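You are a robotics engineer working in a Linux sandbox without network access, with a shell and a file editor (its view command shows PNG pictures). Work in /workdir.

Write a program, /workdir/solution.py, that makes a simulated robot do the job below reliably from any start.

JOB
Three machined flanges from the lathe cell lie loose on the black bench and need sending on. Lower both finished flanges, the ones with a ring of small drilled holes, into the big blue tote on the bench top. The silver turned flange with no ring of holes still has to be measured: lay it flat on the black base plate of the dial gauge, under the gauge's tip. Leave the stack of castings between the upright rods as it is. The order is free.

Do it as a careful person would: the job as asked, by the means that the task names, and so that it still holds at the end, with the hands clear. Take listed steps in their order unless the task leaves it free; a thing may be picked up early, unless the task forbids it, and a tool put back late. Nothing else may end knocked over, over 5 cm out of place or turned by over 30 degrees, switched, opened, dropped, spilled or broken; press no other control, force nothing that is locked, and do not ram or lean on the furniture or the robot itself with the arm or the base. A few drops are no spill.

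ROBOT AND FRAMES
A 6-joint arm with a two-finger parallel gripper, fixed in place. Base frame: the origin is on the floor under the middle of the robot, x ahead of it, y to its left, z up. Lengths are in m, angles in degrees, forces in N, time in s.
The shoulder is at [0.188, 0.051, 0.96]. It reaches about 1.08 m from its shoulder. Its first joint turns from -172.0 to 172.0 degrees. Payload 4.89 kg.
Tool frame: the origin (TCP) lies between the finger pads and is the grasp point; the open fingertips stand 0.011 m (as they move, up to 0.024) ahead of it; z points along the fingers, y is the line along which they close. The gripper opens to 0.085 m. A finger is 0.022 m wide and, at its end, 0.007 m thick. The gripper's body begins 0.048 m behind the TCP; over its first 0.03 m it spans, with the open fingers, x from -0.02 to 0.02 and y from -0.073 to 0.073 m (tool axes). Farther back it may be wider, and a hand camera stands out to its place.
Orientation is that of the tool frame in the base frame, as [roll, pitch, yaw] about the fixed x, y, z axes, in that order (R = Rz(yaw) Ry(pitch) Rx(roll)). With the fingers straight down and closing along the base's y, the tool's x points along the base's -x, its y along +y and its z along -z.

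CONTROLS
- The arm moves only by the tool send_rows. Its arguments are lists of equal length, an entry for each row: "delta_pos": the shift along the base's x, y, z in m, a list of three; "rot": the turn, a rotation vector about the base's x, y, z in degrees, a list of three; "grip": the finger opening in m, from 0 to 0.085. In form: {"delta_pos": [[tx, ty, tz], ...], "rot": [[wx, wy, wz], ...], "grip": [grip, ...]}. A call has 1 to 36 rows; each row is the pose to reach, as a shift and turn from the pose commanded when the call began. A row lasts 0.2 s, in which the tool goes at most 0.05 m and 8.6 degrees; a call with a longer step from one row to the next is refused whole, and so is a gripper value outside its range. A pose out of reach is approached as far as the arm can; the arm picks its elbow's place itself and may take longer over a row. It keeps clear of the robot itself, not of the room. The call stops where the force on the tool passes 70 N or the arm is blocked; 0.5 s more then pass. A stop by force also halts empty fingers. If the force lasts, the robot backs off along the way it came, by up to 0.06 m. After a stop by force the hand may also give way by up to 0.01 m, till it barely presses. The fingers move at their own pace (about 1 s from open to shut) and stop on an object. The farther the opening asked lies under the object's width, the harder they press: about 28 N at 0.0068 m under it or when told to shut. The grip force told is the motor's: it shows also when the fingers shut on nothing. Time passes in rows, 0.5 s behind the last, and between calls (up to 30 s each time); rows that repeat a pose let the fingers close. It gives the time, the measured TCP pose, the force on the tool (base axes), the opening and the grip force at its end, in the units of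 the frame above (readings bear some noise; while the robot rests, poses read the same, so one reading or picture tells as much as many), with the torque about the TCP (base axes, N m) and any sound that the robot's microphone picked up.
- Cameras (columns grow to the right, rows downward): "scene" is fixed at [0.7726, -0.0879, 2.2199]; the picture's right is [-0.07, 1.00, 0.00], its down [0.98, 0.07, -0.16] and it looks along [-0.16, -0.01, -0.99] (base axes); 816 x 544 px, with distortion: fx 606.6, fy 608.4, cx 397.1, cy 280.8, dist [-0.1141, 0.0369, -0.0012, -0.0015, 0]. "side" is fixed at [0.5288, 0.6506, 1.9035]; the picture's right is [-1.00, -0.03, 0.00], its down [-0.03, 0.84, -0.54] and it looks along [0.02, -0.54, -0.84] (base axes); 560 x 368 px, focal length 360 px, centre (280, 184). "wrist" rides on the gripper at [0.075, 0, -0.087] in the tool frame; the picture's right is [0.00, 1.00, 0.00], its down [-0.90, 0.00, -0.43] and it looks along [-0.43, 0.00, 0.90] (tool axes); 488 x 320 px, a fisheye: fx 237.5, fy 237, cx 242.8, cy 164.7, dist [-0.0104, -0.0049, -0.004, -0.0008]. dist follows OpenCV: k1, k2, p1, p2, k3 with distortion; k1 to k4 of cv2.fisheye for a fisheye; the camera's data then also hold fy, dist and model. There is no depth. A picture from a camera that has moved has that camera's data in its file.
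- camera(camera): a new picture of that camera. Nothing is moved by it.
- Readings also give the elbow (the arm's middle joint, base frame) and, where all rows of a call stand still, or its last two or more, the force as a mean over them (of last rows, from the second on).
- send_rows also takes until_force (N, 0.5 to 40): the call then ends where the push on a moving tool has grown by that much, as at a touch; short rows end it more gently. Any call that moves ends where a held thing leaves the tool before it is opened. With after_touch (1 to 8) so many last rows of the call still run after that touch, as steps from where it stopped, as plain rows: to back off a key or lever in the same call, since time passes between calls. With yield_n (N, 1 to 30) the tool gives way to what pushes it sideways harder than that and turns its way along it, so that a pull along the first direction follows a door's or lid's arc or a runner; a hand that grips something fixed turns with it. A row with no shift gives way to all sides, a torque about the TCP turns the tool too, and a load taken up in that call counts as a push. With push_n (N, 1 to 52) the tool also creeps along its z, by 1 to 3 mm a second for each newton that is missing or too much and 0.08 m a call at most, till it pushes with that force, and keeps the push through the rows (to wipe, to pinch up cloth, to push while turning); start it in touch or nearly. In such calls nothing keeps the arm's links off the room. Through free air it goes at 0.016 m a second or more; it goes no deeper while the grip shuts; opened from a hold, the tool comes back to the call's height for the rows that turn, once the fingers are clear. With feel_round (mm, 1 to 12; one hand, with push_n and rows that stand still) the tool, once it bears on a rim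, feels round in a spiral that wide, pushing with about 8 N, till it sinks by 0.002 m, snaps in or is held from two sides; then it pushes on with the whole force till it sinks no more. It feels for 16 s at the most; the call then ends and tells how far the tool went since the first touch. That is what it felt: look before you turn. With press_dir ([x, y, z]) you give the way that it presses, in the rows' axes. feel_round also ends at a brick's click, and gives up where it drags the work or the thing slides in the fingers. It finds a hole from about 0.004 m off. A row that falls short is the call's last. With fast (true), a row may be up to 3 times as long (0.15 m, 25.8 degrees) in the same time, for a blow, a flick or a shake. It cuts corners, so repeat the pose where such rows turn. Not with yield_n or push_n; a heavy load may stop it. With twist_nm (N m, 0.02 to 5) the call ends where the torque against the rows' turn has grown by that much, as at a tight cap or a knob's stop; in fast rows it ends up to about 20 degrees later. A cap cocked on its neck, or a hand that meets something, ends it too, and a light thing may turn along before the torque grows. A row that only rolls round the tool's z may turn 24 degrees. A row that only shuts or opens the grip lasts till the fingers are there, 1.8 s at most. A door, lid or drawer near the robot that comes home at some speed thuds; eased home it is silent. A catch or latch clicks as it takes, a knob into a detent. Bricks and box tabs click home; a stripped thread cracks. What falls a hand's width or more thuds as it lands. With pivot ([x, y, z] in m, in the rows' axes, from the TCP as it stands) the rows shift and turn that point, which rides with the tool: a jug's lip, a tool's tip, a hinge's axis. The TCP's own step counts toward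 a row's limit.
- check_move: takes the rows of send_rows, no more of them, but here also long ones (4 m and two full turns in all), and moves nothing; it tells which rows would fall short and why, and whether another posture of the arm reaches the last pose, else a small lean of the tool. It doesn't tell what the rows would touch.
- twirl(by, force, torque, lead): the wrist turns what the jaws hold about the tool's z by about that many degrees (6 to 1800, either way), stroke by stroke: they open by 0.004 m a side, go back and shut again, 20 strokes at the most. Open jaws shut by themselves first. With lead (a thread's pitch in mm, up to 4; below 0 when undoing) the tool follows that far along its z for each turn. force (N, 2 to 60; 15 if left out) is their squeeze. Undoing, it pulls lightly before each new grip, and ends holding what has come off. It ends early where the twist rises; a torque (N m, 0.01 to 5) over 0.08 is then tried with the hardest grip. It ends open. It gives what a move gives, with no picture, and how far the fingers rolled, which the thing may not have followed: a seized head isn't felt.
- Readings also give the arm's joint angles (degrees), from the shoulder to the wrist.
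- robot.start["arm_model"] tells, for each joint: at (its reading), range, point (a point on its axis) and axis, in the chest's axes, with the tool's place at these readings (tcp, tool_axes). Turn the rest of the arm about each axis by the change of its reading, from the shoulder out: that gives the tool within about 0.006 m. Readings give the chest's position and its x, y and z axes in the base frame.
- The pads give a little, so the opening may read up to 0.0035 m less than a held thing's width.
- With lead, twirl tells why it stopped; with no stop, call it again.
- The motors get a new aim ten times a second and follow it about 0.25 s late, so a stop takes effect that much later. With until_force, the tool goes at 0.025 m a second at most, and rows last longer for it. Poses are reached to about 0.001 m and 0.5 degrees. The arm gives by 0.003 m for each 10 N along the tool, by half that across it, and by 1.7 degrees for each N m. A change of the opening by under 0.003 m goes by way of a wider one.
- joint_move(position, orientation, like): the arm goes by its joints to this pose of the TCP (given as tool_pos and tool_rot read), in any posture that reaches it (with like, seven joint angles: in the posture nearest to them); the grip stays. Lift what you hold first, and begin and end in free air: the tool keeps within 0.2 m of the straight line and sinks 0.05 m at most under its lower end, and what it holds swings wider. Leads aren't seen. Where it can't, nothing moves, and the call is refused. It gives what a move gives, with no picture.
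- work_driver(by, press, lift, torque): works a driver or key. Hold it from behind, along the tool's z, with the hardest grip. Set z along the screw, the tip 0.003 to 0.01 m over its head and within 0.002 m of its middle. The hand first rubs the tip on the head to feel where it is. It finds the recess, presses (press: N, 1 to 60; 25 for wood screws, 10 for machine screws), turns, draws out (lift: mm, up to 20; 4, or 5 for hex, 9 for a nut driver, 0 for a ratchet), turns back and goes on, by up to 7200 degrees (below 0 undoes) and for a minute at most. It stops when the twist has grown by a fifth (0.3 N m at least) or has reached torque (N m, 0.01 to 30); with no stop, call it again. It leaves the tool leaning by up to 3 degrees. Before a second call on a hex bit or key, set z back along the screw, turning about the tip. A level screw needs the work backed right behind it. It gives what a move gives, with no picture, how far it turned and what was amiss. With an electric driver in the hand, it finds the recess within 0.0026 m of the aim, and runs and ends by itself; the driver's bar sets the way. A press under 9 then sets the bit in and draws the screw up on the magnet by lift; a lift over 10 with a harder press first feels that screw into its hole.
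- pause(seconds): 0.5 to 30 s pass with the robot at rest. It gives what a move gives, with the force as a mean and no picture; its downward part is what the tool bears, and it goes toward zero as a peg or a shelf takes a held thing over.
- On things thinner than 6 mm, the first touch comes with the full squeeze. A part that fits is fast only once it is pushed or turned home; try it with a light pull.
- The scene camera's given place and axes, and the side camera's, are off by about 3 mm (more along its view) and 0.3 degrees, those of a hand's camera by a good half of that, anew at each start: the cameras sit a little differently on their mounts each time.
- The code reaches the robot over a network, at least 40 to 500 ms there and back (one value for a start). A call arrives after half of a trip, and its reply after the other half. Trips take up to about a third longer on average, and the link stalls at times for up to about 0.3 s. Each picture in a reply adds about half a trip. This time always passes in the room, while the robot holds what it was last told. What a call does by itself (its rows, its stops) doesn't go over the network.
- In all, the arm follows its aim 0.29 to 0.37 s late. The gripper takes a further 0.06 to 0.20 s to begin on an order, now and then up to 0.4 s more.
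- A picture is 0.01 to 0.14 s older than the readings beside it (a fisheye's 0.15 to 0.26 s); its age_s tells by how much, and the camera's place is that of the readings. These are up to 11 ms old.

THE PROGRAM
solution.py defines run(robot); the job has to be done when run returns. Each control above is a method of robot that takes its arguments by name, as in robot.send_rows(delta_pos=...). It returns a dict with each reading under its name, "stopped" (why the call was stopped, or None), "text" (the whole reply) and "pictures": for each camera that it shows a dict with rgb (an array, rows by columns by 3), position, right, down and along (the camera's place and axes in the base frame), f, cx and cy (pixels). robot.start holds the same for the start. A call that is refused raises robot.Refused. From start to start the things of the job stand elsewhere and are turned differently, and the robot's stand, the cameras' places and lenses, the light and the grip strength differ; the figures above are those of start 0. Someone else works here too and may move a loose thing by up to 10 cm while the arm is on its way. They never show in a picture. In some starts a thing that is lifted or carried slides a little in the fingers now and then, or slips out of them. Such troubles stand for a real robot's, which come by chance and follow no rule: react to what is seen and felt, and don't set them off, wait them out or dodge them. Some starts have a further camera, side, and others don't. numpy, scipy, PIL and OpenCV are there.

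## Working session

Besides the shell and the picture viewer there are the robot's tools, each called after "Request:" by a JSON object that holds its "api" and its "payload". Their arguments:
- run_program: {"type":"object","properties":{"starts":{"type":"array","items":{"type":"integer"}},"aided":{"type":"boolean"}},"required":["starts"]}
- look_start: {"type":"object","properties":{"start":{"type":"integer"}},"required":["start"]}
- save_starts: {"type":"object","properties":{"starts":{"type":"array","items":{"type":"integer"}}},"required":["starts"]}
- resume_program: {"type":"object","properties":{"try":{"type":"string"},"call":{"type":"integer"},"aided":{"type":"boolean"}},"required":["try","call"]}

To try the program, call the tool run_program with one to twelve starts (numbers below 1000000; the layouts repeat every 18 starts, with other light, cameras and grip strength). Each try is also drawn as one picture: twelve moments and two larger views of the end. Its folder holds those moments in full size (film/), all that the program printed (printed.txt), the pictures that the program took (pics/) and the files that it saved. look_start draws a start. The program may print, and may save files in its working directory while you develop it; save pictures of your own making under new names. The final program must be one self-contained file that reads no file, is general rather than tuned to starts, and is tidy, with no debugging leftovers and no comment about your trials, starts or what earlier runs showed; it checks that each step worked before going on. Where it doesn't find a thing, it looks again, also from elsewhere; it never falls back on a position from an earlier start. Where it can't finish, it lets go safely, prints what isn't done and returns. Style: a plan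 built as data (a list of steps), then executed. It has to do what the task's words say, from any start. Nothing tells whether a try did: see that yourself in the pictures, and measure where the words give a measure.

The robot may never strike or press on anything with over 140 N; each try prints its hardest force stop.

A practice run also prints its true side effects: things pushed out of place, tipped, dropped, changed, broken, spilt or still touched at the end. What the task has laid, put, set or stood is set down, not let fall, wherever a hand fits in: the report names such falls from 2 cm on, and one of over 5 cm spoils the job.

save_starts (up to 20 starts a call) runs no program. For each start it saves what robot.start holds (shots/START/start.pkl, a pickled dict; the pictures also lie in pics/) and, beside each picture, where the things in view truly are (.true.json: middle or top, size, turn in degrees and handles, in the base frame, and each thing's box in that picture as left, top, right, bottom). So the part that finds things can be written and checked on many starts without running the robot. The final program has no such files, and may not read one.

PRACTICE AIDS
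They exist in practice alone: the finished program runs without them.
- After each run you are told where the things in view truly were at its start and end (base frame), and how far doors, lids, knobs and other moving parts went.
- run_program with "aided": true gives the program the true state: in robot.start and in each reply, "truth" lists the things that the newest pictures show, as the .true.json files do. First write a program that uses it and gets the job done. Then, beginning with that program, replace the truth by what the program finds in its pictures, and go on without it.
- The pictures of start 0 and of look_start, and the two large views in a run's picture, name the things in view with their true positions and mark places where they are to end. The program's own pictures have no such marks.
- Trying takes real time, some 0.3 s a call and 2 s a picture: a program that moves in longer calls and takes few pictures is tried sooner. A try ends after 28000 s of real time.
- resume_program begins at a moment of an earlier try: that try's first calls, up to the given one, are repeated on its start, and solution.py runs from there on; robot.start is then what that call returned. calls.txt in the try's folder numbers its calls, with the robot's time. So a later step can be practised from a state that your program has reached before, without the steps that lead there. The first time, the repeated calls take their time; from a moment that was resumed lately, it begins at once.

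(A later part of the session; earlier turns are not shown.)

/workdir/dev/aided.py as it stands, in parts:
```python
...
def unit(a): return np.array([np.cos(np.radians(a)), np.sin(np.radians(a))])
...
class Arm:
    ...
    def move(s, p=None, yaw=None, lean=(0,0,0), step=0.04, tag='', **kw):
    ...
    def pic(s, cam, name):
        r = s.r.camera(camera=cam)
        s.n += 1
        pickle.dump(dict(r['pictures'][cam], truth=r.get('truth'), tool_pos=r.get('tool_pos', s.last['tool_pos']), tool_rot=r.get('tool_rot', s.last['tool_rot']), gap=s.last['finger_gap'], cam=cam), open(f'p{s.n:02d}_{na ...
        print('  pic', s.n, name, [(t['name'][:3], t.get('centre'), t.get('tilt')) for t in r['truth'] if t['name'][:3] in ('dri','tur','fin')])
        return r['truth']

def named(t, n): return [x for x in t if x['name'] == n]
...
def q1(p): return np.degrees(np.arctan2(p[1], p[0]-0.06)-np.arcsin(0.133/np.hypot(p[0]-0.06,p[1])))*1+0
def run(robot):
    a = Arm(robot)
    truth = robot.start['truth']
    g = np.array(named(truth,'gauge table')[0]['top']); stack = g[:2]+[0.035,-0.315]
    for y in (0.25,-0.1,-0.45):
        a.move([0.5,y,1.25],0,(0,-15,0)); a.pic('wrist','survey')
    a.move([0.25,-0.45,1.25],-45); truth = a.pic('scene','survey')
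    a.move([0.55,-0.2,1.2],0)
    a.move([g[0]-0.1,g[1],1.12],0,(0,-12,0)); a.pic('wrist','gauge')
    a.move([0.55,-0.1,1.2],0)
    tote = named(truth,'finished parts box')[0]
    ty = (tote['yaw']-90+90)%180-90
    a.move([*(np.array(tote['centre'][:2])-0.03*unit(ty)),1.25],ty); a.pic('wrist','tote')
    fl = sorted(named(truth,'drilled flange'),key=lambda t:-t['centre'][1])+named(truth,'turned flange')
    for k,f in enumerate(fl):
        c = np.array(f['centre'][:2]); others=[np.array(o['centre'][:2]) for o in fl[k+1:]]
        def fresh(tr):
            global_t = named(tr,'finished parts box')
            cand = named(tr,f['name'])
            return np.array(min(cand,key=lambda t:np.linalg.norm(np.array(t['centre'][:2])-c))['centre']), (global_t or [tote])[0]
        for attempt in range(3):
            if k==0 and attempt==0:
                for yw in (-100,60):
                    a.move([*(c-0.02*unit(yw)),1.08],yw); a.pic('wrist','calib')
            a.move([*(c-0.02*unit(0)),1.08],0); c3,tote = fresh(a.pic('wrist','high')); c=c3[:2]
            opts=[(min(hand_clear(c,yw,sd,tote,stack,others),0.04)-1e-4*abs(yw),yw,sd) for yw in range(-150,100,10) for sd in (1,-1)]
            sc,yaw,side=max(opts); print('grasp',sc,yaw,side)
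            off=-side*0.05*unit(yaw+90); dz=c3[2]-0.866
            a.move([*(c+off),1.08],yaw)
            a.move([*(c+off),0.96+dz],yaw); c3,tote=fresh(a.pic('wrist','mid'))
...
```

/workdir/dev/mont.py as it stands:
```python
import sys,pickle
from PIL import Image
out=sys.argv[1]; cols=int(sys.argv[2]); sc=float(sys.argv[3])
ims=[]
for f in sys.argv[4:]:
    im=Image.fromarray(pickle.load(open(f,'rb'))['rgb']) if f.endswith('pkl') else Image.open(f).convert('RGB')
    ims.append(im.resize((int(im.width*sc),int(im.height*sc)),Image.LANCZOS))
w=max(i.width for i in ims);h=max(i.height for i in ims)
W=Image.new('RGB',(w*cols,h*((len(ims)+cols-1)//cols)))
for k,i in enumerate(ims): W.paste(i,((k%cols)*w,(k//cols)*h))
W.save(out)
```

```bash
cd /workdir; cut -c1-290 runs/005_start0/printed.txt | awk '/pic 27/,/pic 47/' | sed 's/err \[[^]]*\]//; s/(.fin.[^)]*),//' | grep -v -E "high|mid"; python3 dev/mont.py pics/z.png 3 1.0 runs/005_start0/p{02,05,06,26,28,33,34,41,50}_*.pkl
```

```text
  pic 27 over [('dri', [0.64, 0.334, 0.87], 0),  ('dri', [0.532, 0.18, 1.071], 5), ('tur', [0.67, -0.64, 0.866], 0)]
 127.1 [0.5783, 0.1968, 1.0245]  F [0.2, -0.3, -6.6] T [0.12, -0.3, -0.04] gap 0.0785 26.2 stopped in row 7: the force on the tool changed by as much as was asked; the commanded pos []
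down 139.2 [0.5778, 0.1957, 0.9211]  F [-0.4, 0.2, -5.7] T [0.12, -0.31, -0.01] gap 0.0772 24.1 stopped in row 19: the force on the tool changed by as much as was asked; the commanded po []
rest 140.3 [0.5779, 0.1957, 0.9211]  F [0.6, 0.4, -6.4] T [0.11, -0.32, 0.01] gap 0.0772 23.8  ['mean force: [0.12, -0.05, -6.39]']
grip 141.5 [0.5779, 0.1957, 0.9212]  F [0.3, 0.0, 0.2] T [0.03, -0.02, -0.02] gap 0.0851 0.1  ['mean force: [0.12, 0.14, -1.79]']
 143.4 [0.5779, 0.1957, 0.9299]  F [-0.2, 0.2, -0.5] T [0.04, -0.02, 0.0] gap 0.0851 0.0  []
  pic 28 placed [('dri', [0.64, 0.334, 0.87], 0),  ('dri', [0.541, 0.182, 0.87], 0), ('tur', [0.67, -0.64, 0.866], 0)]
 146.2 [0.5768, 0.1956, 1.0993]  F [0.3, 1.1, -0.6] T [-0.05, 0.0, 0.02] gap 0.0851 0.0  []
 151.7 [0.6468, -0.6048, 1.0815]  F [0.2, -0.1, -0.4] T [0.02, 0.03, 0.01] gap 0.0851 0.1  ['out of reach, approached as far as the arm can: row 23 (row 23: joint 3 at its end (1 is at the shoulder); short by 0.02 m and 2.0 degrees)']
grasp 0.04 0 1
 152.7 [0.6467, -0.6067, 1.0798]  F [0.1, -0.8, 0.3] T [0.0, 0.01, 0.0] gap 0.0851 0.1  ['out of reach, approached as far as the arm can: row 1 (row 1: joint 3 at its end (1 is at the shoulder); short by 0.005 m and 0.0 degrees)']
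 153.9 [0.65, -0.6213, 1.0565]  F [-0.1, -0.3, 0.3] T [0.01, -0.01, 0.0] gap 0.0851 0.0  ['out of reach, approached as far as the arm can: row 3 (row 3: joint 3 at its end (1 is at the shoulder); short by 0.03 m and 1.0 degrees)']
 155.7 [0.6588, -0.6575, 0.9725]  F [0.0, -0.3, 0.7] T [0.02, -0.01, -0.04] gap 0.0851 0.2  ['out of reach, approached as far as the arm can: row 5 (row 5: joint 3 at its end (1 is at the shoulder); short by 0.019 m and 1.0 degrees)']
  pic 32 low [('dri', [0.64, 0.334, 0.87], 0),  ('dri', [0.541, 0.182, 0.87], 0), ('tur', [0.67, -0.64, 0.866], 0)]
insert 159.8 [0.6652, -0.6783, 0.8986]  F [0.2, 0.4, -0.1] T [0.04, 0.0, -0.03] gap 0.0851 0.2  ['out of reach, approached as far as the arm can: row 17 (row 17: joint 3 at its end (1 is at the shoulder); short by 0.006 m and 0.0 degrees)']
grip 161.9 [0.6658, -0.6779, 0.9028]  F [1.1, 0.4, 7.6] T [-0.01, -0.07, -0.01] gap 0.0001 17.9  ['mean force: [0.42, -0.75, 5.15]']
lift 163.0 [0.6656, -0.6781, 0.9028]  F [2.3, 1.4, 5.9] T [0.05, -0.06, 0.01] gap 0.0001 18.6  ['out of reach, approached as far as the arm can: row 2 (row 2: joint 3 at its end (1 is at the shoulder); short by 0.006 m and 1.0 degrees)']
  pic 33 held [('dri', [0.64, 0.334, 0.87], 0),  ('dri', [0.541, 0.182, 0.87], 0), ('tur', [0.669, -0.622, 0.87], 7)]
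LOST
  pic 34 lost [('dri', [0.64, 0.334, 0.87], 0),  ('dri', [0.541, 0.182, 0.87], 0), ('tur', [0.669, -0.622, 0.87], 7)]
grip 166.0 [0.6661, -0.678, 0.9027]  F [-0.3, -1.0, -0.2] T [-0.04, 0.01, 0.01] gap 0.0849 0.0  ['mean force: [0.11, 0.69, 1.76]']
 167.1 [0.664, -0.6781, 0.9091]  F [1.4, -0.6, 0.5] T [0.0, 0.02, 0.0] gap 0.0849 0.1  ['out of reach, approached as far as the arm can: row 2 (row 2: joint 3 at its end (1 is at the shoulder); short by 0.022 m and 0.0 degrees)']
  pic 35 lost [('dri', [0.64, 0.334, 0.87], 0),  ('dri', [0.541, 0.182, 0.87], 0), ('tur', [0.669, -0.621, 0.866], 0)]
  pic 36 lost [('dri', [0.64, 0.334, 0.87], 0),  ('dri', [0.541, 0.182, 0.87], 0), ('tur', [0.669, -0.621, 0.866], 0)]
 169.1 [0.6528, -0.6392, 1.0214]  F [0.2, 0.7, 0.4] T [0.01, 0.0, -0.02] gap 0.0849 0.1  ['out of reach, approached as far as the arm can: row 6 (row 6: joint 3 at its end (1 is at the shoulder); short by 0.03 m and 0.0 degrees)']
grasp 0.04 0 1
 170.1 [0.6527, -0.6396, 1.0235]  F [-0.5, 0.8, 0.0] T [-0.01, -0.01, 0.02] gap 0.0849 0.2  ['out of reach, approached as far as the arm can: row 1 (row 1: joint 3 at its end (1 is at the shoulder); short by 0.004 m and 0.0 degrees)']
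 171.3 [0.6563, -0.6475, 1.0032]  F [0.1, 0.2, -0.5] T [-0.03, -0.02, -0.03] gap 0.0849 0.0  ['out of reach, approached as far as the arm can: row 3 (row 3: joint 3 at its end (1 is at the shoulder); short by 0.024 m and 1.0 degrees)']
 173.7 [0.6691, -0.6711, 0.9045]  F [-0.4, 0.4, 0.2] T [-0.02, -0.06, -0.04] gap 0.0849 0.0  []
  pic 39 low [('dri', [0.64, 0.334, 0.87], 0),  ('dri', [0.541, 0.182, 0.87], 0), ('tur', [0.669, -0.621, 0.866], 0)]
insert 176.1 [0.6697, -0.6714, 0.8669]  F [-0.8, 0.4, -0.3] T [0.0, 0.02, 0.03] gap 0.0849 0.0  []
grip 178.1 [0.669, -0.6709, 0.867]  F [0.7, 2.4, -0.1] T [-0.11, 0.01, -0.05] gap 0.0783 27.5  ['mean force: [-0.06, 0.18, 0.43]']
lift 180.4 [0.6691, -0.6718, 0.9115]  F [0.3, 0.1, -5.9] T [-0.28, -0.02, 0.01] gap 0.0783 27.4  []
  pic 40 held [('dri', [0.64, 0.334, 0.87], 0),  ('dri', [0.541, 0.182, 0.87], 0), ('tur', [0.668, -0.622, 0.91], 1)]
 183.4 [0.6289, -0.6705, 0.9302]  F [0.3, 0.1, -7.0] T [-0.32, 0.01, -0.01] gap 0.0783 28.1  []
 185.7 [0.5953, -0.4968, 0.9311]  F [-0.1, 0.5, 2.1] T [-0.07, 0.04, -0.02] gap 0.0003 7.2 stopped in row 9: the held thing left the tool; the commanded pose is now the measured one []
LOST
  pic 41 lost [('dri', [0.64, 0.334, 0.87], 0),  ('dri', [0.541, 0.182, 0.87], 0), ('tur', [0.628, -0.574, 0.866], 0)]
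grip 188.9 [0.5945, -0.4999, 0.9297]  F [-0.6, 0.4, -0.1] T [0.01, 0.03, 0.02] gap 0.0851 0.0  ['mean force: [0.19, 0.1, 0.05]']
 191.6 [0.5954, -0.5001, 1.1005]  F [0.4, -0.1, -0.6] T [0.0, -0.01, 0.03] gap 0.0851 0.0  []
  pic 42 lost [('dri', [0.64, 0.334, 0.87], 0),  ('dri', [0.541, 0.182, 0.87], 0), ('tur', [0.628, -0.574, 0.866], 0)]
  pic 43 lost [('dri', [0.64, 0.334, 0.87], 0),  ('dri', [0.541, 0.182, 0.87], 0), ('tur', [0.628, -0.574, 0.866], 0)]
 194.7 [0.6086, -0.5744, 1.0802]  F [-0.2, -0.2, 0.1] T [0.03, 0.01, 0.0] gap 0.0851 0.0  []
grasp 0.04 0 1
 196.8 [0.6265, -0.6235, 1.0793]  F [0.3, -0.7, 0.2] T [0.0, 0.02, -0.04] gap 0.0851 0.1  []
 199.1 [0.6284, -0.6251, 0.9603]  F [-0.2, -0.8, 0.4] T [0.03, 0.01, 0.02] gap 0.0851 0.1  []
 201.2 [0.6283, -0.6232, 0.905]  F [-1.1, -0.2, 0.3] T [-0.03, -0.04, 0.01] gap 0.0851 0.1  []
  pic 46 low [('dri', [0.64, 0.334, 0.87], 0),  ('dri', [0.541, 0.182, 0.87], 0), ('tur', [0.628, -0.574, 0.866], 0)]
insert 203.6 [0.6283, -0.6244, 0.8666]  F [0.0, -0.6, 0.9] T [-0.02, 0.03, 0.01] gap 0.0851 0.0  []
grip 205.0 [0.6282, -0.624, 0.8674]  F [1.7, -0.4, 0.3] T [0.0, 0.05, -0.06] gap 0.0778 27.5  ['mean force: [0.72, -0.62, 0.53]']
lift 207.4 [0.6282, -0.6241, 0.9114]  F [1.0, 0.4, -6.5] T [-0.33, 0.0, -0.03] gap 0.0778 26.7  []
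  pic 47 held [('dri', [0.64, 0.334, 0.87], 0),  ('dri', [0.541, 0.182, 0.87], 0), ('tur', [0.627, -0.574, 0.91], 0)]
```

View /workdir/pics/z.png

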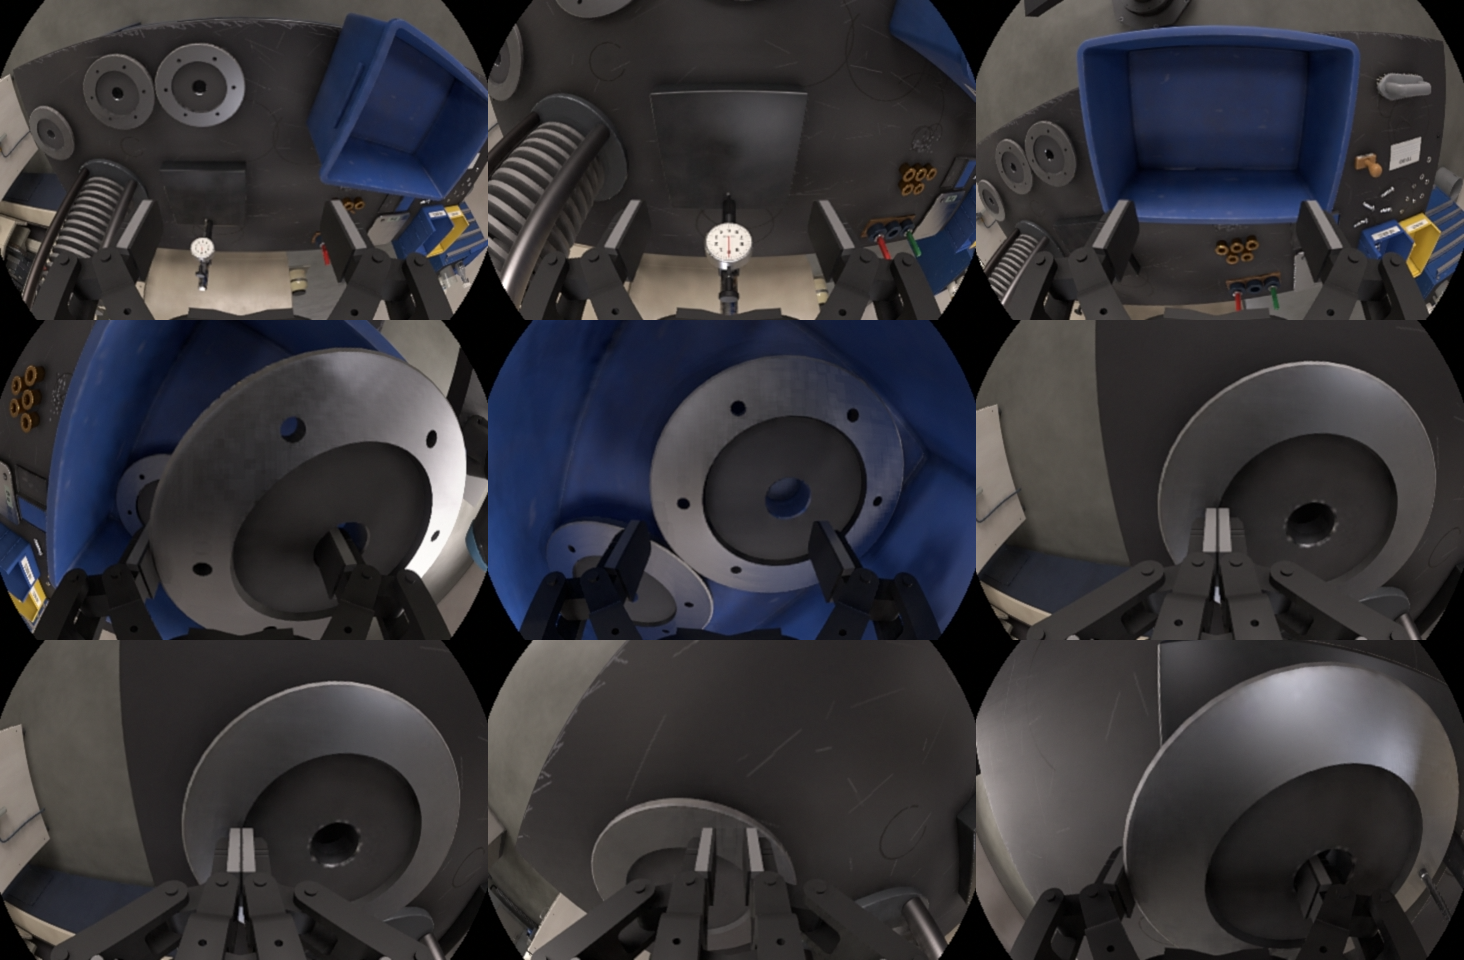

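```bash
cd /workdir; python3 - <<'E'
s=open('dev/aided.py').read()
s=s[:s.index('def run(robot):')]+'''
def run(robot):
    a = Arm(robot)
    truth = robot.start['truth']
    g = np.array(named(truth,'gauge table')[0]['top'])
    for y in (0.25,-0.1,-0.45):
        a.move([0.5,y,1.25],0,(0,-15,0)); a.pic('wrist','survey')
    truth = a.pic('scene','survey')
    a.move([g[0]-0.13,g[1],1.12],0,(0,-12,0)); a.pic('wrist','gauge')
    tote = named(truth,'finished parts box')[0]
    ty = (tote['yaw']-90+90)%180-90
    a.move([*(np.array(tote['centre'][:2])+0.0*unit(ty)),1.2],ty); a.pic('wrist','tote')
    fl = sorted(named(truth,'drilled flange'),key=lambda t:-t['centre'][1])+named(truth,'turned flange')
    c=np.array(fl[0]['centre'][:2])
    for yw in (-100,60):
        a.move([*(c-0.02*unit(yw)),1.07],yw); a.pic('wrist','calib')
    a.pic('scene','calib')
    for f in fl[1:]:
        c=np.array(f['centre'][:2]); az=np.degrees(np.arctan2(c[1],c[0]-0.06))
        a.move([*(c-0.05*unit(az)),0.99],az); a.pic('wrist','mid')
    a.move([*(c-0.05*unit(az)),0.905],az-90); a.pic('wrist','low')
'''
open('solution.py','w').write(s)
E
```

```text
(no output)
```

Request:
{"api": "run_program", "payload": {"starts": [1,2,3,4,5,6,9,10,11,12,14,16], "aided": true}}

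```text
start 1: the program ran to its end; ended at 43 s after 22 calls; force stops 0; side effects: none; picture: runs/006_start1/film.png
truly, at the start (base frame, m): drilled flange middle [0.58, -0.185, 0.866], turned -90.0 degrees; finished parts box middle [0.685, 0.169, 0.94], turned 92.0 degrees; drilled flange middle [0.58, -0.37, 0.866], turned -90.0 degrees; turned flange middle [0.634, -0.608, 0.866], turned 126.0 degrees; gauge table top [0.875, -0.2, 0.89], turned -90.0 degrees
truly, at the end (base frame, m): drilled flange middle [0.58, -0.185, 0.866], turned -90.0 degrees; finished parts box middle [0.685, 0.169, 0.94], turned 92.0 degrees; drilled flange middle [0.58, -0.37, 0.866], turned -90.0 degrees; turned flange middle [0.634, -0.608, 0.866], turned 126.0 degrees; gauge table top [0.875, -0.2, 0.89], turned -90.0 degrees; cast flange middle [0.909, -0.516, 0.907], turned -23.0 degrees; cast flange middle [0.91, -0.515, 0.881], turned -90.0 degrees; cast flange middle [0.91, -0.515, 0.933], turned 44.0 degrees; cast flange middle [0.909, -0.515, 0.959], turned 90.0 degrees; cast flange middle [0.91, -0.516, 0.985], turned 157.0 degrees; cast flange middle [0.909, -0.515, 1.011], turned -136.0 degrees; cast flange middle [0.91, -0.515, 1.037], turned -90.0 degrees; cast flange middle [0.91, -0.516, 1.063], turned -23.0 degrees; cast flange middle [0.91, -0.515, 1.089], turned 44.0 degrees; cast flange middle [0.91, -0.515, 1.115], turned 90.0 degrees; cast flange middle [0.91, -0.516, 1.141], turned 157.0 degrees
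truly, parts that move: gauge plunger slides from 0 (shut) to 18 (open) mm: -0 at the start, -0 to -0 on the way, -0 at the end; gauge needle turns from -5 (shut) to 660 (open) degrees: -0 at the start, -0 to -0 on the way, -0 at the end
.94], 0), ('dri', [0.58, -0.37, 0.866], 0), ('tur', [0.634, -0.608, 0.866], 0)]
 12.1 [0.4994, -0.4502, 1.2504] err [-0.6 -0.2  0.4] F [0.3, -1.1, -0.8] T [-0.01, 0.01, -0.02] gap 0.085 0.0  []
  pic 3 survey [('dri', [0.58, -0.185, 0.866], 0), ('fin', [0.685, 0.169, 0.94], 0), ('dri', [0.58, -0.37, 0.866], 0), ('tur', [0.634, -0.608, 0.866], 0)]
  pic 4 survey [('dri', [0.58, -0.185, 0.866], 0), ('fin', [0.685, 0.169, 0.94], 0), ('dri', [0.58, -0.37, 0.866], 0), ('tur', [0.634, -0.608, 0.866], 0)]
 16.2 [0.7444, -0.1998, 1.1198] err [-0.6  0.2 -0.2] F [0.1, 0.1, -1.3] T [-0.03, -0.01, 0.01] gap 0.085 0.0  []
  pic 5 gauge [('dri', [0.58, -0.185, 0.866], 0), ('fin', [0.685, 0.169, 0.94], 0), ('dri', [0.58, -0.37, 0.866], 0), ('tur', [0.634, -0.608, 0.866], 0)]
 20.1 [0.6855, 0.1693, 1.2003] err [0.5 0.3 0.3] F [0.2, -0.3, 0.3] T [0.0, 0.0, 0.01] gap 0.085 0.0  []
  pic 6 tote [('dri', [0.58, -0.185, 0.866], 0), ('fin', [0.685, 0.169, 0.94], 0), ('dri', [0.58, -0.37, 0.866], 0), ('tur', [0.634, -0.608, 0.866], 0)]
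 24.6 [0.5836, -0.1656, 1.0707] err [ 0.1 -0.3  0.7] F [-0.2, -0.3, -0.6] T [0.02, 0.02, 0.0] gap 0.085 0.0  []
  pic 7 calib [('dri', [0.58, -0.185, 0.866], 0), ('fin', [0.685, 0.169, 0.94], 0), ('dri', [0.58, -0.37, 0.866], 0), ('tur', [0.634, -0.608, 0.866], 0)]
 30.6 [0.5695, -0.2025, 1.069] err [-0.5 -0.2 -1. ] F [0.4, 0.0, -0.4] T [0.0, -0.01, 0.02] gap 0.085 0.0  []
  pic 8 calib [('dri', [0.58, -0.185, 0.866], 0), ('fin', [0.685, 0.169, 0.94], 0), ('dri', [0.58, -0.37, 0.866], 0), ('tur', [0.634, -0.608, 0.866], 0)]
  pic 9 calib [('dri', [0.58, -0.185, 0.866], 0), ('fin', [0.685, 0.169, 0.94], 0), ('dri', [0.58, -0.37, 0.866], 0), ('tur', [0.634, -0.608, 0.866], 0)]
 35.1 [0.5397, -0.3411, 0.9901] err [ 0.4 -0.1  0.1] F [0.2, 0.7, -0.4] T [0.02, 0.0, 0.0] gap 0.085 0.0  []
  pic 10 mid [('dri', [0.58, -0.185, 0.866], 0), ('fin', [0.685, 0.169, 0.94], 0), ('dri', [0.58, -0.37, 0.866], 0), ('tur', [0.634, -0.608, 0.866], 0)]
 38.2 [0.5991, -0.571, 0.9908] err [-0.6  0.6  0.8] F [-0.8, 0.1, -0.1] T [0.0, 0.0, 0.03] gap 0.085 0.0  []
  pic 11 mid [('dri', [0.58, -0.185, 0.866], 0), ('fin', [0.685, 0.169, 0.94], 0), ('dri', [0.58, -0.37, 0.866], 0), ('tur', [0.634, -0.608, 0.866], 0)]
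 42.5 [0.6001, -0.5717, 0.9041] err [ 0.4 -0.1 -0.9] F [0.0, 0.6, 1.3] T [0.01, -0.01, 0.0] gap 0.085 0.1  []
  pic 12 low [('dri', [0.58, -0.185, 0.866], 0), ('fin', [0.685, 0.169, 0.94], 0), ('dri', [0.58, -0.37, 0.866], 0), ('tur', [0.634, -0.608, 0.866], 0)]

start 2: the program ran to its end; ended at 42 s after 22 calls; force stops 0; side effects: none; picture: runs/006_start2/film.png
truly, at the start (base frame, m): drilled flange middle [0.529, -0.049, 0.866], turned -3.0 degrees; finished parts box middle [0.654, 0.283, 0.94], turned 82.0 degrees; drilled flange middle [0.58, -0.27, 0.866], turned -90.0 degrees; turned flange middle [0.545, -0.519, 0.866], turned 65.0 degrees; gauge table top [0.875, -0.1, 0.89], turned -90.0 degrees
truly, at the end (base frame, m): drilled flange middle [0.529, -0.049, 0.866], turned -3.0 degrees; finished parts box middle [0.654, 0.283, 0.94], turned 82.0 degrees; drilled flange middle [0.58, -0.27, 0.866], turned -90.0 degrees; turned flange middle [0.628, -0.497, 0.866], turned 67.0 degrees; gauge table top [0.875, -0.1, 0.89], turned -90.0 degrees; cast flange middle [0.909, -0.416, 0.907], turned -23.0 degrees; cast flange middle [0.911, -0.415, 0.881], turned -90.0 degrees; cast flange middle [0.911, -0.415, 0.933], turned 44.0 degrees; cast flange middle [0.909, -0.415, 0.959], turned 90.0 degrees; cast flange middle [0.911, -0.416, 0.985], turned 157.0 degrees; cast flange middle [0.91, -0.415, 1.011], turned -136.0 degrees; cast flange middle [0.91, -0.415, 1.037], turned -90.0 degrees; cast flange middle [0.91, -0.416, 1.063], turned -23.0 degrees; cast flange middle [0.91, -0.415, 1.089], turned 44.0 degrees
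truly, parts that move: gauge plunger slides from 0 (shut) to 18 (open) mm: -0 at the start, -0 to -0 on the way, -0 at the end; gauge needle turns from -5 (shut) to 660 (open) degrees: -0 at the start, -0 to -0 on the way, -0 at the end
-0.27, 0.866], 0), ('tur', [0.545, -0.519, 0.866], 0)]
 10.8 [0.4993, -0.4483, 1.2509] err [-0.7  1.7  0.9] F [-0.1, -0.2, 0.2] T [-0.01, 0.0, 0.01] gap 0.0851 0.0  []
  pic 3 survey [('dri', [0.529, -0.049, 0.866], 0), ('fin', [0.654, 0.283, 0.94], 0), ('dri', [0.58, -0.27, 0.866], 0), ('tur', [0.545, -0.519, 0.866], 0)]
  pic 4 survey [('dri', [0.529, -0.049, 0.866], 0), ('fin', [0.654, 0.283, 0.94], 0), ('dri', [0.58, -0.27, 0.866], 0), ('tur', [0.545, -0.519, 0.866], 0)]
 15.5 [0.7432, -0.1008, 1.1207] err [-1.8 -0.8  0.7] F [-0.5, -1.0, 0.1] T [0.01, -0.01, 0.03] gap 0.0851 0.1  []
  pic 5 gauge [('dri', [0.529, -0.049, 0.866], 0), ('fin', [0.654, 0.283, 0.94], 0), ('dri', [0.58, -0.27, 0.866], 0), ('tur', [0.545, -0.519, 0.866], 0)]
 19.6 [0.6552, 0.2836, 1.2004] err [1.2 0.6 0.4] F [-0.4, -0.6, 0.5] T [-0.03, 0.02, -0.02] gap 0.0851 0.1  []
  pic 6 tote [('dri', [0.529, -0.049, 0.866], 0), ('fin', [0.654, 0.283, 0.94], 0), ('dri', [0.58, -0.27, 0.866], 0), ('tur', [0.545, -0.519, 0.866], 0)]
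 23.9 [0.5336, -0.0291, 1.0702] err [1.1 0.2 0.2] F [-0.4, 0.0, -0.3] T [-0.01, -0.04, -0.01] gap 0.0851 0.0  []
  pic 7 calib [('dri', [0.529, -0.049, 0.866], 0), ('fin', [0.654, 0.283, 0.94], 0), ('dri', [0.58, -0.27, 0.866], 0), ('tur', [0.545, -0.519, 0.866], 0)]
 30.1 [0.5177, -0.0658, 1.0698] err [-1.3  0.5 -0.2] F [-0.3, -0.1, 0.5] T [0.01, 0.04, -0.01] gap 0.0851 0.0  []
  pic 8 calib [('dri', [0.529, -0.049, 0.866], 0), ('fin', [0.654, 0.283, 0.94], 0), ('dri', [0.58, -0.27, 0.866], 0), ('tur', [0.545, -0.519, 0.866], 0)]
  pic 9 calib [('dri', [0.529, -0.049, 0.866], 0), ('fin', [0.654, 0.283, 0.94], 0), ('dri', [0.58, -0.27, 0.866], 0), ('tur', [0.545, -0.519, 0.866], 0)]
 34.4 [0.5366, -0.248, 0.9895] err [ 1.  -1.  -0.5] F [0.2, 0.0, 0.2] T [-0.02, 0.0, 0.01] gap 0.0851 0.0  []
  pic 10 mid [('dri', [0.529, -0.049, 0.866], 0), ('fin', [0.654, 0.283, 0.94], 0), ('dri', [0.58, -0.27, 0.866], 0), ('tur', [0.545, -0.519, 0.866], 0)]
 37.5 [0.5115, -0.4836, 0.9892] err [ 0.6 -1.1 -0.8] F [0.5, 0.5, 0.4] T [0.0, 0.0, -0.03] gap 0.0851 0.1  []
  pic 11 mid [('dri', [0.529, -0.049, 0.866], 0), ('fin', [0.654, 0.283, 0.94], 0), ('dri', [0.58, -0.27, 0.866], 0), ('tur', [0.545, -0.519, 0.866], 0)]
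 41.9 [0.5104, -0.4821, 0.9055] err [-0.5  0.4  0.5] F [0.4, 0.5, 0.7] T [-0.05, 0.01, 0.03] gap 0.0851 0.1  []
  pic 12 low [('dri', [0.529, -0.049, 0.866], 0), ('fin', [0.654, 0.283, 0.94], 0), ('dri', [0.58, -0.27, 0.866], 0), ('tur', [0.628, -0.497, 0.866], 0)]

start 3: the program ran to its end; ended at 41 s after 22 calls; force stops 0; side effects: none; picture: runs/006_start3/film.png
truly, at the start (base frame, m): drilled flange middle [0.63, -0.135, 0.866], turned -90.0 degrees; finished parts box middle [0.7, 0.3, 0.94], turned -139.0 degrees; drilled flange middle [0.716, -0.357, 0.866], turned 13.0 degrees; turned flange middle [0.59, -0.62, 0.866], turned -101.0 degrees; gauge table top [0.925, -0.15, 0.89], turned -90.0 degrees
truly, at the end (base frame, m): drilled flange middle [0.63, -0.135, 0.866], turned -90.0 degrees; finished parts box middle [0.7, 0.3, 0.94], turned -139.0 degrees; drilled flange middle [0.716, -0.357, 0.866], turned 13.0 degrees; turned flange middle [0.59, -0.62, 0.866], turned -101.0 degrees; gauge table top [0.925, -0.15, 0.89], turned -90.0 degrees; cast flange middle [0.959, -0.466, 0.907], turned -23.0 degrees; cast flange middle [0.961, -0.465, 0.881], turned -90.0 degrees; cast flange middle [0.96, -0.465, 0.933], turned 44.0 degrees; cast flange middle [0.959, -0.465, 0.959], turned 90.0 degrees; cast flange middle [0.96, -0.466, 0.985], turned 157.0 degrees; cast flange middle [0.959, -0.465, 1.011], turned -136.0 degrees; cast flange middle [0.96, -0.465, 1.037], turned -90.0 degrees; cast flange middle [0.96, -0.466, 1.063], turned -23.0 degrees
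truly, parts that move: gauge plunger slides from 0 (shut) to 18 (open) mm: -0 at the start, -0 to -0 on the way, -0 at the end; gauge needle turns from -5 (shut) to 660 (open) degrees: -0 at the start, -0 to -0 on the way, -0 at the end
fin', [0.7, 0.3, 0.94], 0), ('dri', [0.716, -0.357, 0.866], 0), ('tur', [0.59, -0.62, 0.866], 0)]
 10.1 [0.5005, -0.4501, 1.249] err [ 0.5 -0.1 -1. ] F [-0.3, -0.1, -0.4] T [-0.01, -0.01, 0.0] gap 0.0851 0.1  []
  pic 3 survey [('dri', [0.63, -0.135, 0.866], 0), ('fin', [0.7, 0.3, 0.94], 0), ('dri', [0.716, -0.357, 0.866], 0), ('tur', [0.59, -0.62, 0.866], 0)]
  pic 4 survey [('dri', [0.63, -0.135, 0.866], 0), ('fin', [0.7, 0.3, 0.94], 0), ('dri', [0.716, -0.357, 0.866], 0), ('tur', [0.59, -0.62, 0.866], 0)]
 14.3 [0.7949, -0.1498, 1.1202] err [-0.1  0.2  0.2] F [0.3, -0.4, 0.1] T [0.02, -0.01, 0.01] gap 0.0851 0.1  []
  pic 5 gauge [('dri', [0.63, -0.135, 0.866], 0), ('fin', [0.7, 0.3, 0.94], 0), ('dri', [0.716, -0.357, 0.866], 0), ('tur', [0.59, -0.62, 0.866], 0)]
 18.5 [0.6996, 0.3011, 1.1997] err [-0.4  1.1 -0.3] F [0.6, 0.0, 0.7] T [0.0, -0.02, -0.02] gap 0.0851 0.1  []
  pic 6 tote [('dri', [0.63, -0.135, 0.866], 0), ('fin', [0.7, 0.3, 0.94], 0), ('dri', [0.716, -0.357, 0.866], 0), ('tur', [0.59, -0.62, 0.866], 0)]
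 22.8 [0.6341, -0.1156, 1.0692] err [ 0.6 -0.3 -0.8] F [0.9, -0.6, 0.0] T [-0.01, -0.01, 0.02] gap 0.0851 0.0  []
  pic 7 calib [('dri', [0.63, -0.135, 0.866], 0), ('fin', [0.7, 0.3, 0.94], 0), ('dri', [0.716, -0.357, 0.866], 0), ('tur', [0.59, -0.62, 0.866], 0)]
 28.8 [0.6194, -0.1522, 1.0708] err [-0.6  0.1  0.8] F [0.3, 0.6, -1.0] T [-0.02, -0.05, -0.02] gap 0.0851 0.1  []
  pic 8 calib [('dri', [0.63, -0.135, 0.866], 0), ('fin', [0.7, 0.3, 0.94], 0), ('dri', [0.716, -0.357, 0.866], 0), ('tur', [0.59, -0.62, 0.866], 0)]
  pic 9 calib [('dri', [0.63, -0.135, 0.866], 0), ('fin', [0.7, 0.3, 0.94], 0), ('dri', [0.716, -0.357, 0.866], 0), ('tur', [0.59, -0.62, 0.866], 0)]
 33.3 [0.6725, -0.334, 0.9909] err [ 0.4 -0.9  0.9] F [-0.6, 0.0, 0.1] T [-0.02, -0.03, -0.01] gap 0.0851 0.0  []
  pic 10 mid [('dri', [0.63, -0.135, 0.866], 0), ('fin', [0.7, 0.3, 0.94], 0), ('dri', [0.716, -0.357, 0.866], 0), ('tur', [0.59, -0.62, 0.866], 0)]
 36.5 [0.5569, -0.582, 0.9888] err [-0.6 -0.  -1.2] F [-0.2, 0.2, -0.1] T [0.0, -0.02, -0.02] gap 0.0851 0.0  []
  pic 11 mid [('dri', [0.63, -0.135, 0.866], 0), ('fin', [0.7, 0.3, 0.94], 0), ('dri', [0.716, -0.357, 0.866], 0), ('tur', [0.59, -0.62, 0.866], 0)]
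 40.8 [0.5578, -0.5813, 0.9055] err [0.3 0.7 0.5] F [-0.3, 0.9, -0.4] T [-0.01, 0.01, 0.0] gap 0.0851 0.0  []
  pic 12 low [('dri', [0.63, -0.135, 0.866], 0), ('fin', [0.7, 0.3, 0.94], 0), ('dri', [0.716, -0.357, 0.866], 0), ('tur', [0.59, -0.62, 0.866], 0)]

start 4: the program ran to its end; ended at 58 s after 22 calls; force stops 0; side effects: none; picture: runs/006_start4/film.png
truly, at the start (base frame, m): drilled flange middle [0.551, -0.135, 0.866], turned 0.0 degrees; finished parts box middle [0.691, 0.153, 0.94], turned 175.0 degrees; drilled flange middle [0.58, -0.332, 0.866], turned -3.0 degrees; turned flange middle [0.659, -0.603, 0.866], turned 96.0 degrees; gauge table top [0.875, -0.15, 0.89], turned -90.0 degrees
truly, at the end (base frame, m): drilled flange middle [0.551, -0.135, 0.866], turned 0.0 degrees; finished parts box middle [0.691, 0.153, 0.94], turned 175.0 degrees; drilled flange middle [0.58, -0.332, 0.866], turned -3.0 degrees; turned flange middle [0.659, -0.603, 0.866], turned 96.0 degrees; gauge table top [0.875, -0.15, 0.89], turned -90.0 degrees; cast flange middle [0.909, -0.466, 0.907], turned -23.0 degrees; cast flange middle [0.911, -0.465, 0.881], turned -90.0 degrees; cast flange middle [0.91, -0.465, 0.933], turned 44.0 degrees; cast flange middle [0.909, -0.465, 0.959], turned 90.0 degrees; cast flange middle [0.91, -0.466, 0.985], turned 157.0 degrees; cast flange middle [0.909, -0.465, 1.011], turned -136.0 degrees; cast flange middle [0.91, -0.465, 1.037], turned -90.0 degrees; cast flange middle [0.91, -0.466, 1.063], turned -23.0 degrees; cast flange middle [0.91, -0.465, 1.089], turned 44.0 degrees; cast flange middle [0.91, -0.465, 1.115], turned 90.0 degrees; cast flange middle [0.91, -0.466, 1.141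], turned 157.0 degrees
truly, parts that move: gauge plunger slides from 0 (shut) to 18 (open) mm: -0 at the start, -0 to -0 on the way, -0 at the end; gauge needle turns from -5 (shut) to 660 (open) degrees: -0 at the start, -0 to -0 on the way, -0 at the end
 0), ('tur', [0.659, -0.603, 0.866], 0)]
 14.4 [0.5007, -0.4508, 1.2505] err [ 0.7 -0.8  0.5] F [-0.3, 0.5, -0.7] T [-0.01, 0.0, -0.01] gap 0.0852 0.1  []
  pic 3 survey [('dri', [0.551, -0.135, 0.866], 0), ('fin', [0.691, 0.153, 0.94], 0), ('dri', [0.58, -0.332, 0.866], 0), ('tur', [0.659, -0.603, 0.866], 0)]
  pic 4 survey [('dri', [0.551, -0.135, 0.866], 0), ('fin', [0.691, 0.153, 0.94], 0), ('dri', [0.58, -0.332, 0.866], 0), ('tur', [0.659, -0.603, 0.866], 0)]
 20.3 [0.7435, -0.1494, 1.1202] err [-1.5  0.6  0.2] F [0.6, 0.0, 0.2] T [0.02, -0.02, 0.01] gap 0.0852 0.0  []
  pic 5 gauge [('dri', [0.551, -0.135, 0.866], 0), ('fin', [0.691, 0.153, 0.94], 0), ('dri', [0.58, -0.332, 0.866], 0), ('tur', [0.659, -0.603, 0.866], 0)]
 25.8 [0.6918, 0.1521, 1.1994] err [ 0.8 -0.9 -0.6] F [0.4, -0.2, 0.0] T [0.03, -0.05, -0.03] gap 0.0852 0.0  []
  pic 6 tote [('dri', [0.551, -0.135, 0.866], 0), ('fin', [0.691, 0.153, 0.94], 0), ('dri', [0.58, -0.332, 0.866], 0), ('tur', [0.659, -0.603, 0.866], 0)]
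 33.8 [0.5549, -0.115, 1.0715] err [0.4 0.3 1.5] F [0.1, -0.3, -0.2] T [-0.02, -0.01, -0.06] gap 0.0852 0.1  []
  pic 7 calib [('dri', [0.551, -0.135, 0.866], 0), ('fin', [0.691, 0.153, 0.94], 0), ('dri', [0.58, -0.332, 0.866], 0), ('tur', [0.659, -0.603, 0.866], 0)]
 41.0 [0.5414, -0.1516, 1.0703] err [0.4 0.7 0.3] F [-0.9, -0.3, -0.2] T [0.0, -0.02, 0.03] gap 0.0852 0.1  []
  pic 8 calib [('dri', [0.551, -0.135, 0.866], 0), ('fin', [0.691, 0.153, 0.94], 0), ('dri', [0.58, -0.332, 0.866], 0), ('tur', [0.659, -0.603, 0.866], 0)]
  pic 9 calib [('dri', [0.551, -0.135, 0.866], 0), ('fin', [0.691, 0.153, 0.94], 0), ('dri', [0.58, -0.332, 0.866], 0), ('tur', [0.659, -0.603, 0.866], 0)]
 47.2 [0.5379, -0.3044, 0.9894] err [ 0.   0.7 -0.6] F [1.2, -0.6, 0.3] T [0.02, 0.01, 0.04] gap 0.0852 0.0  []
  pic 10 mid [('dri', [0.551, -0.135, 0.866], 0), ('fin', [0.691, 0.153, 0.94], 0), ('dri', [0.58, -0.332, 0.866], 0), ('tur', [0.659, -0.603, 0.866], 0)]
 51.8 [0.6246, -0.5688, 0.9896] err [ 0.8 -1.3 -0.4] F [0.2, 0.7, 0.4] T [-0.02, -0.02, -0.01] gap 0.0852 0.1  []
  pic 11 mid [('dri', [0.551, -0.135, 0.866], 0), ('fin', [0.691, 0.153, 0.94], 0), ('dri', [0.58, -0.332, 0.866], 0), ('tur', [0.659, -0.603, 0.866], 0)]
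 57.1 [0.6238, -0.5681, 0.9051] err [ 0.  -0.6  0.1] F [0.1, -0.5, 0.0] T [-0.01, 0.0, -0.04] gap 0.0852 0.1  []
  pic 12 low [('dri', [0.551, -0.135, 0.866], 0), ('fin', [0.691, 0.153, 0.94], 0), ('dri', [0.58, -0.332, 0.866], 0), ('tur', [0.659, -0.603, 0.866], 0)]

start 5: the program ran to its end; ended at 41 s after 22 calls; force stops 0; side effects: none; picture: runs/006_start5/film.png
truly, at the start (base frame, m): drilled flange middle [0.53, -0.185, 0.866], turned -90.0 degrees; finished parts box middle [0.561, 0.279, 0.94], turned 11.0 degrees; drilled flange middle [0.528, -0.38, 0.866], turned -2.0 degrees; turned flange middle [0.531, -0.657, 0.866], turned -81.0 degrees; gauge table top [0.825, -0.2, 0.89], turned -90.0 degrees
truly, at the end (base frame, m): drilled flange middle [0.53, -0.185, 0.866], turned -90.0 degrees; finished parts box middle [0.561, 0.279, 0.94], turned 11.0 degrees; drilled flange middle [0.528, -0.38, 0.866], turned -2.0 degrees; turned flange middle [0.531, -0.657, 0.866], turned -81.0 degrees; gauge table top [0.825, -0.2, 0.89], turned -90.0 degrees; cast flange middle [0.859, -0.516, 0.907], turned -23.0 degrees; cast flange middle [0.861, -0.515, 0.881], turned -90.0 degrees; cast flange middle [0.861, -0.515, 0.933], turned 44.0 degrees; cast flange middle [0.859, -0.515, 0.959], turned 90.0 degrees; cast flange middle [0.861, -0.516, 0.985], turned 157.0 degrees; cast flange middle [0.86, -0.515, 1.011], turned -136.0 degrees; cast flange middle [0.86, -0.515, 1.037], turned -90.0 degrees; cast flange middle [0.86, -0.516, 1.063], turned -23.0 degrees; cast flange middle [0.86, -0.515, 1.089], turned 44.0 degrees; cast flange middle [0.86, -0.515, 1.115], turned 90.0 degrees; cast flange middle [0.86, -0.516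, 1.141], turned 157.0 degrees
truly, parts that move: gauge plunger slides from 0 (shut) to 18 (open) mm: -0 at the start, -0 to -0 on the way, -0 at the end; gauge needle turns from -5 (shut) to 660 (open) degrees: -0 at the start, -0 to -0 on the way, -0 at the end
0.38, 0.866], 0), ('tur', [0.531, -0.657, 0.866], 0)]
 10.5 [0.4996, -0.4494, 1.2508] err [-0.4  0.6  0.8] F [-0.4, -0.1, -0.6] T [0.0, -0.02, -0.01] gap 0.0853 0.1  []
  pic 3 survey [('dri', [0.53, -0.185, 0.866], 0), ('fin', [0.561, 0.279, 0.94], 0), ('dri', [0.528, -0.38, 0.866], 0), ('tur', [0.531, -0.657, 0.866], 0)]
  pic 4 survey [('dri', [0.53, -0.185, 0.866], 0), ('fin', [0.561, 0.279, 0.94], 0), ('dri', [0.528, -0.38, 0.866], 0), ('tur', [0.531, -0.657, 0.866], 0)]
 14.2 [0.6945, -0.2006, 1.12] err [-0.5 -0.6  0. ] F [0.5, -0.9, 0.0] T [0.01, 0.02, 0.02] gap 0.0853 0.0  []
  pic 5 gauge [('dri', [0.53, -0.185, 0.866], 0), ('fin', [0.561, 0.279, 0.94], 0), ('dri', [0.528, -0.38, 0.866], 0), ('tur', [0.531, -0.657, 0.866], 0)]
 18.5 [0.5615, 0.2802, 1.1998] err [ 0.5  1.2 -0.2] F [-0.2, 0.4, 0.7] T [0.0, -0.01, -0.01] gap 0.0853 0.0  []
  pic 6 tote [('dri', [0.53, -0.185, 0.866], 0), ('fin', [0.561, 0.279, 0.94], 0), ('dri', [0.528, -0.38, 0.866], 0), ('tur', [0.531, -0.657, 0.866], 0)]
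 22.7 [0.5332, -0.1654, 1.07] err [-0.3 -0.1  0. ] F [-0.1, 0.6, -0.8] T [0.02, 0.01, 0.0] gap 0.0853 0.1  []
  pic 7 calib [('dri', [0.53, -0.185, 0.866], 0), ('fin', [0.561, 0.279, 0.94], 0), ('dri', [0.528, -0.38, 0.866], 0), ('tur', [0.531, -0.657, 0.866], 0)]
 28.7 [0.5197, -0.2024, 1.0697] err [-0.3 -0.1 -0.3] F [-0.6, -0.3, -0.2] T [0.0, 0.01, -0.01] gap 0.0853 0.0  []
  pic 8 calib [('dri', [0.53, -0.185, 0.866], 0), ('fin', [0.561, 0.279, 0.94], 0), ('dri', [0.528, -0.38, 0.866], 0), ('tur', [0.531, -0.657, 0.866], 0)]
  pic 9 calib [('dri', [0.53, -0.185, 0.866], 0), ('fin', [0.561, 0.279, 0.94], 0), ('dri', [0.528, -0.38, 0.866], 0), ('tur', [0.531, -0.657, 0.866], 0)]
 33.1 [0.4899, -0.3486, 0.9901] err [ 0.7 -0.1  0.1] F [-0.1, 0.2, -0.2] T [0.01, 0.02, 0.01] gap 0.0853 0.0  []
  pic 10 mid [('dri', [0.53, -0.185, 0.866], 0), ('fin', [0.561, 0.279, 0.94], 0), ('dri', [0.528, -0.38, 0.866], 0), ('tur', [0.531, -0.657, 0.866], 0)]
 36.3 [0.5019, -0.6165, 0.9901] err [ 0.  -0.1  0.1] F [0.7, -0.4, 0.0] T [-0.01, 0.01, -0.03] gap 0.0853 0.1  []
  pic 11 mid [('dri', [0.53, -0.185, 0.866], 0), ('fin', [0.561, 0.279, 0.94], 0), ('dri', [0.528, -0.38, 0.866], 0), ('tur', [0.531, -0.657, 0.866], 0)]
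 40.5 [0.5011, -0.6163, 0.9048] err [-0.8  0.1 -0.2] F [0.1, 0.8, 0.0] T [0.0, 0.0, -0.01] gap 0.0853 0.0  []
  pic 12 low [('dri', [0.53, -0.185, 0.866], 0), ('fin', [0.561, 0.279, 0.94], 0), ('dri', [0.528, -0.38, 0.866], 0), ('tur', [0.531, -0.657, 0.866], 0)]

start 6: the program ran to its end; ended at 52 s after 22 calls; force stops 0; side effects: none; picture: runs/006_start6/film.png
truly, at the start (base frame, m): drilled flange middle [0.63, -0.185, 0.866], turned -90.0 degrees; finished parts box middle [0.681, 0.142, 0.94], turned 16.0 degrees; drilled flange middle [0.647, -0.423, 0.866], turned 26.0 degrees; turned flange middle [0.684, -0.68, 0.866], turned -168.0 degrees; gauge table top [0.925, -0.2, 0.89], turned -90.0 degrees
truly, at the end (base frame, m): drilled flange middle [0.63, -0.185, 0.866], turned -90.0 degrees; finished parts box middle [0.681, 0.142, 0.94], turned 16.0 degrees; drilled flange middle [0.647, -0.423, 0.866], turned 26.0 degrees; turned flange middle [0.733, -0.608, 0.866], turned -169.0 degrees; gauge table top [0.925, -0.2, 0.89], turned -90.0 degrees; cast flange middle [0.959, -0.516, 0.907], turned -23.0 degrees; cast flange middle [0.96, -0.515, 0.881], turned -90.0 degrees; cast flange middle [0.96, -0.515, 0.933], turned 44.0 degrees; cast flange middle [0.959, -0.515, 0.959], turned 90.0 degrees; cast flange middle [0.96, -0.516, 0.985], turned 157.0 degrees; cast flange middle [0.959, -0.515, 1.011], turned -136.0 degrees; cast flange middle [0.96, -0.515, 1.037], turned -90.0 degrees; cast flange middle [0.96, -0.516, 1.063], turned -23.0 degrees; cast flange middle [0.96, -0.515, 1.089], turned 44.0 degrees; cast flange middle [0.96, -0.515, 1.115], turned 90.0 degrees; cast flange middle [0.96, -0.516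, 1.141], turned 157.0 degrees
truly, parts that move: gauge plunger slides from 0 (shut) to 18 (open) mm: -0 at the start, -0 to -0 on the way, -0 at the end; gauge needle turns from -5 (shut) to 660 (open) degrees: -0 at the start, -0 to -0 on the way, -0 at the end
.423, 0.866], 0), ('tur', [0.684, -0.68, 0.866], 0)]
 13.4 [0.5012, -0.4505, 1.2508] err [ 1.2 -0.5  0.8] F [-0.5, 0.5, 0.2] T [0.03, -0.02, -0.02] gap 0.0853 0.0  []
  pic 3 survey [('dri', [0.63, -0.185, 0.866], 0), ('fin', [0.681, 0.142, 0.94], 0), ('dri', [0.647, -0.423, 0.866], 0), ('tur', [0.684, -0.68, 0.866], 0)]
  pic 4 survey [('dri', [0.63, -0.185, 0.866], 0), ('fin', [0.681, 0.142, 0.94], 0), ('dri', [0.647, -0.423, 0.866], 0), ('tur', [0.684, -0.68, 0.866], 0)]
 19.1 [0.795, -0.1995, 1.1198] err [ 0.   0.5 -0.2] F [-0.4, -0.4, 0.2] T [0.01, 0.0, -0.01] gap 0.0853 0.1  []
  pic 5 gauge [('dri', [0.63, -0.185, 0.866], 0), ('fin', [0.681, 0.142, 0.94], 0), ('dri', [0.647, -0.423, 0.866], 0), ('tur', [0.684, -0.68, 0.866], 0)]
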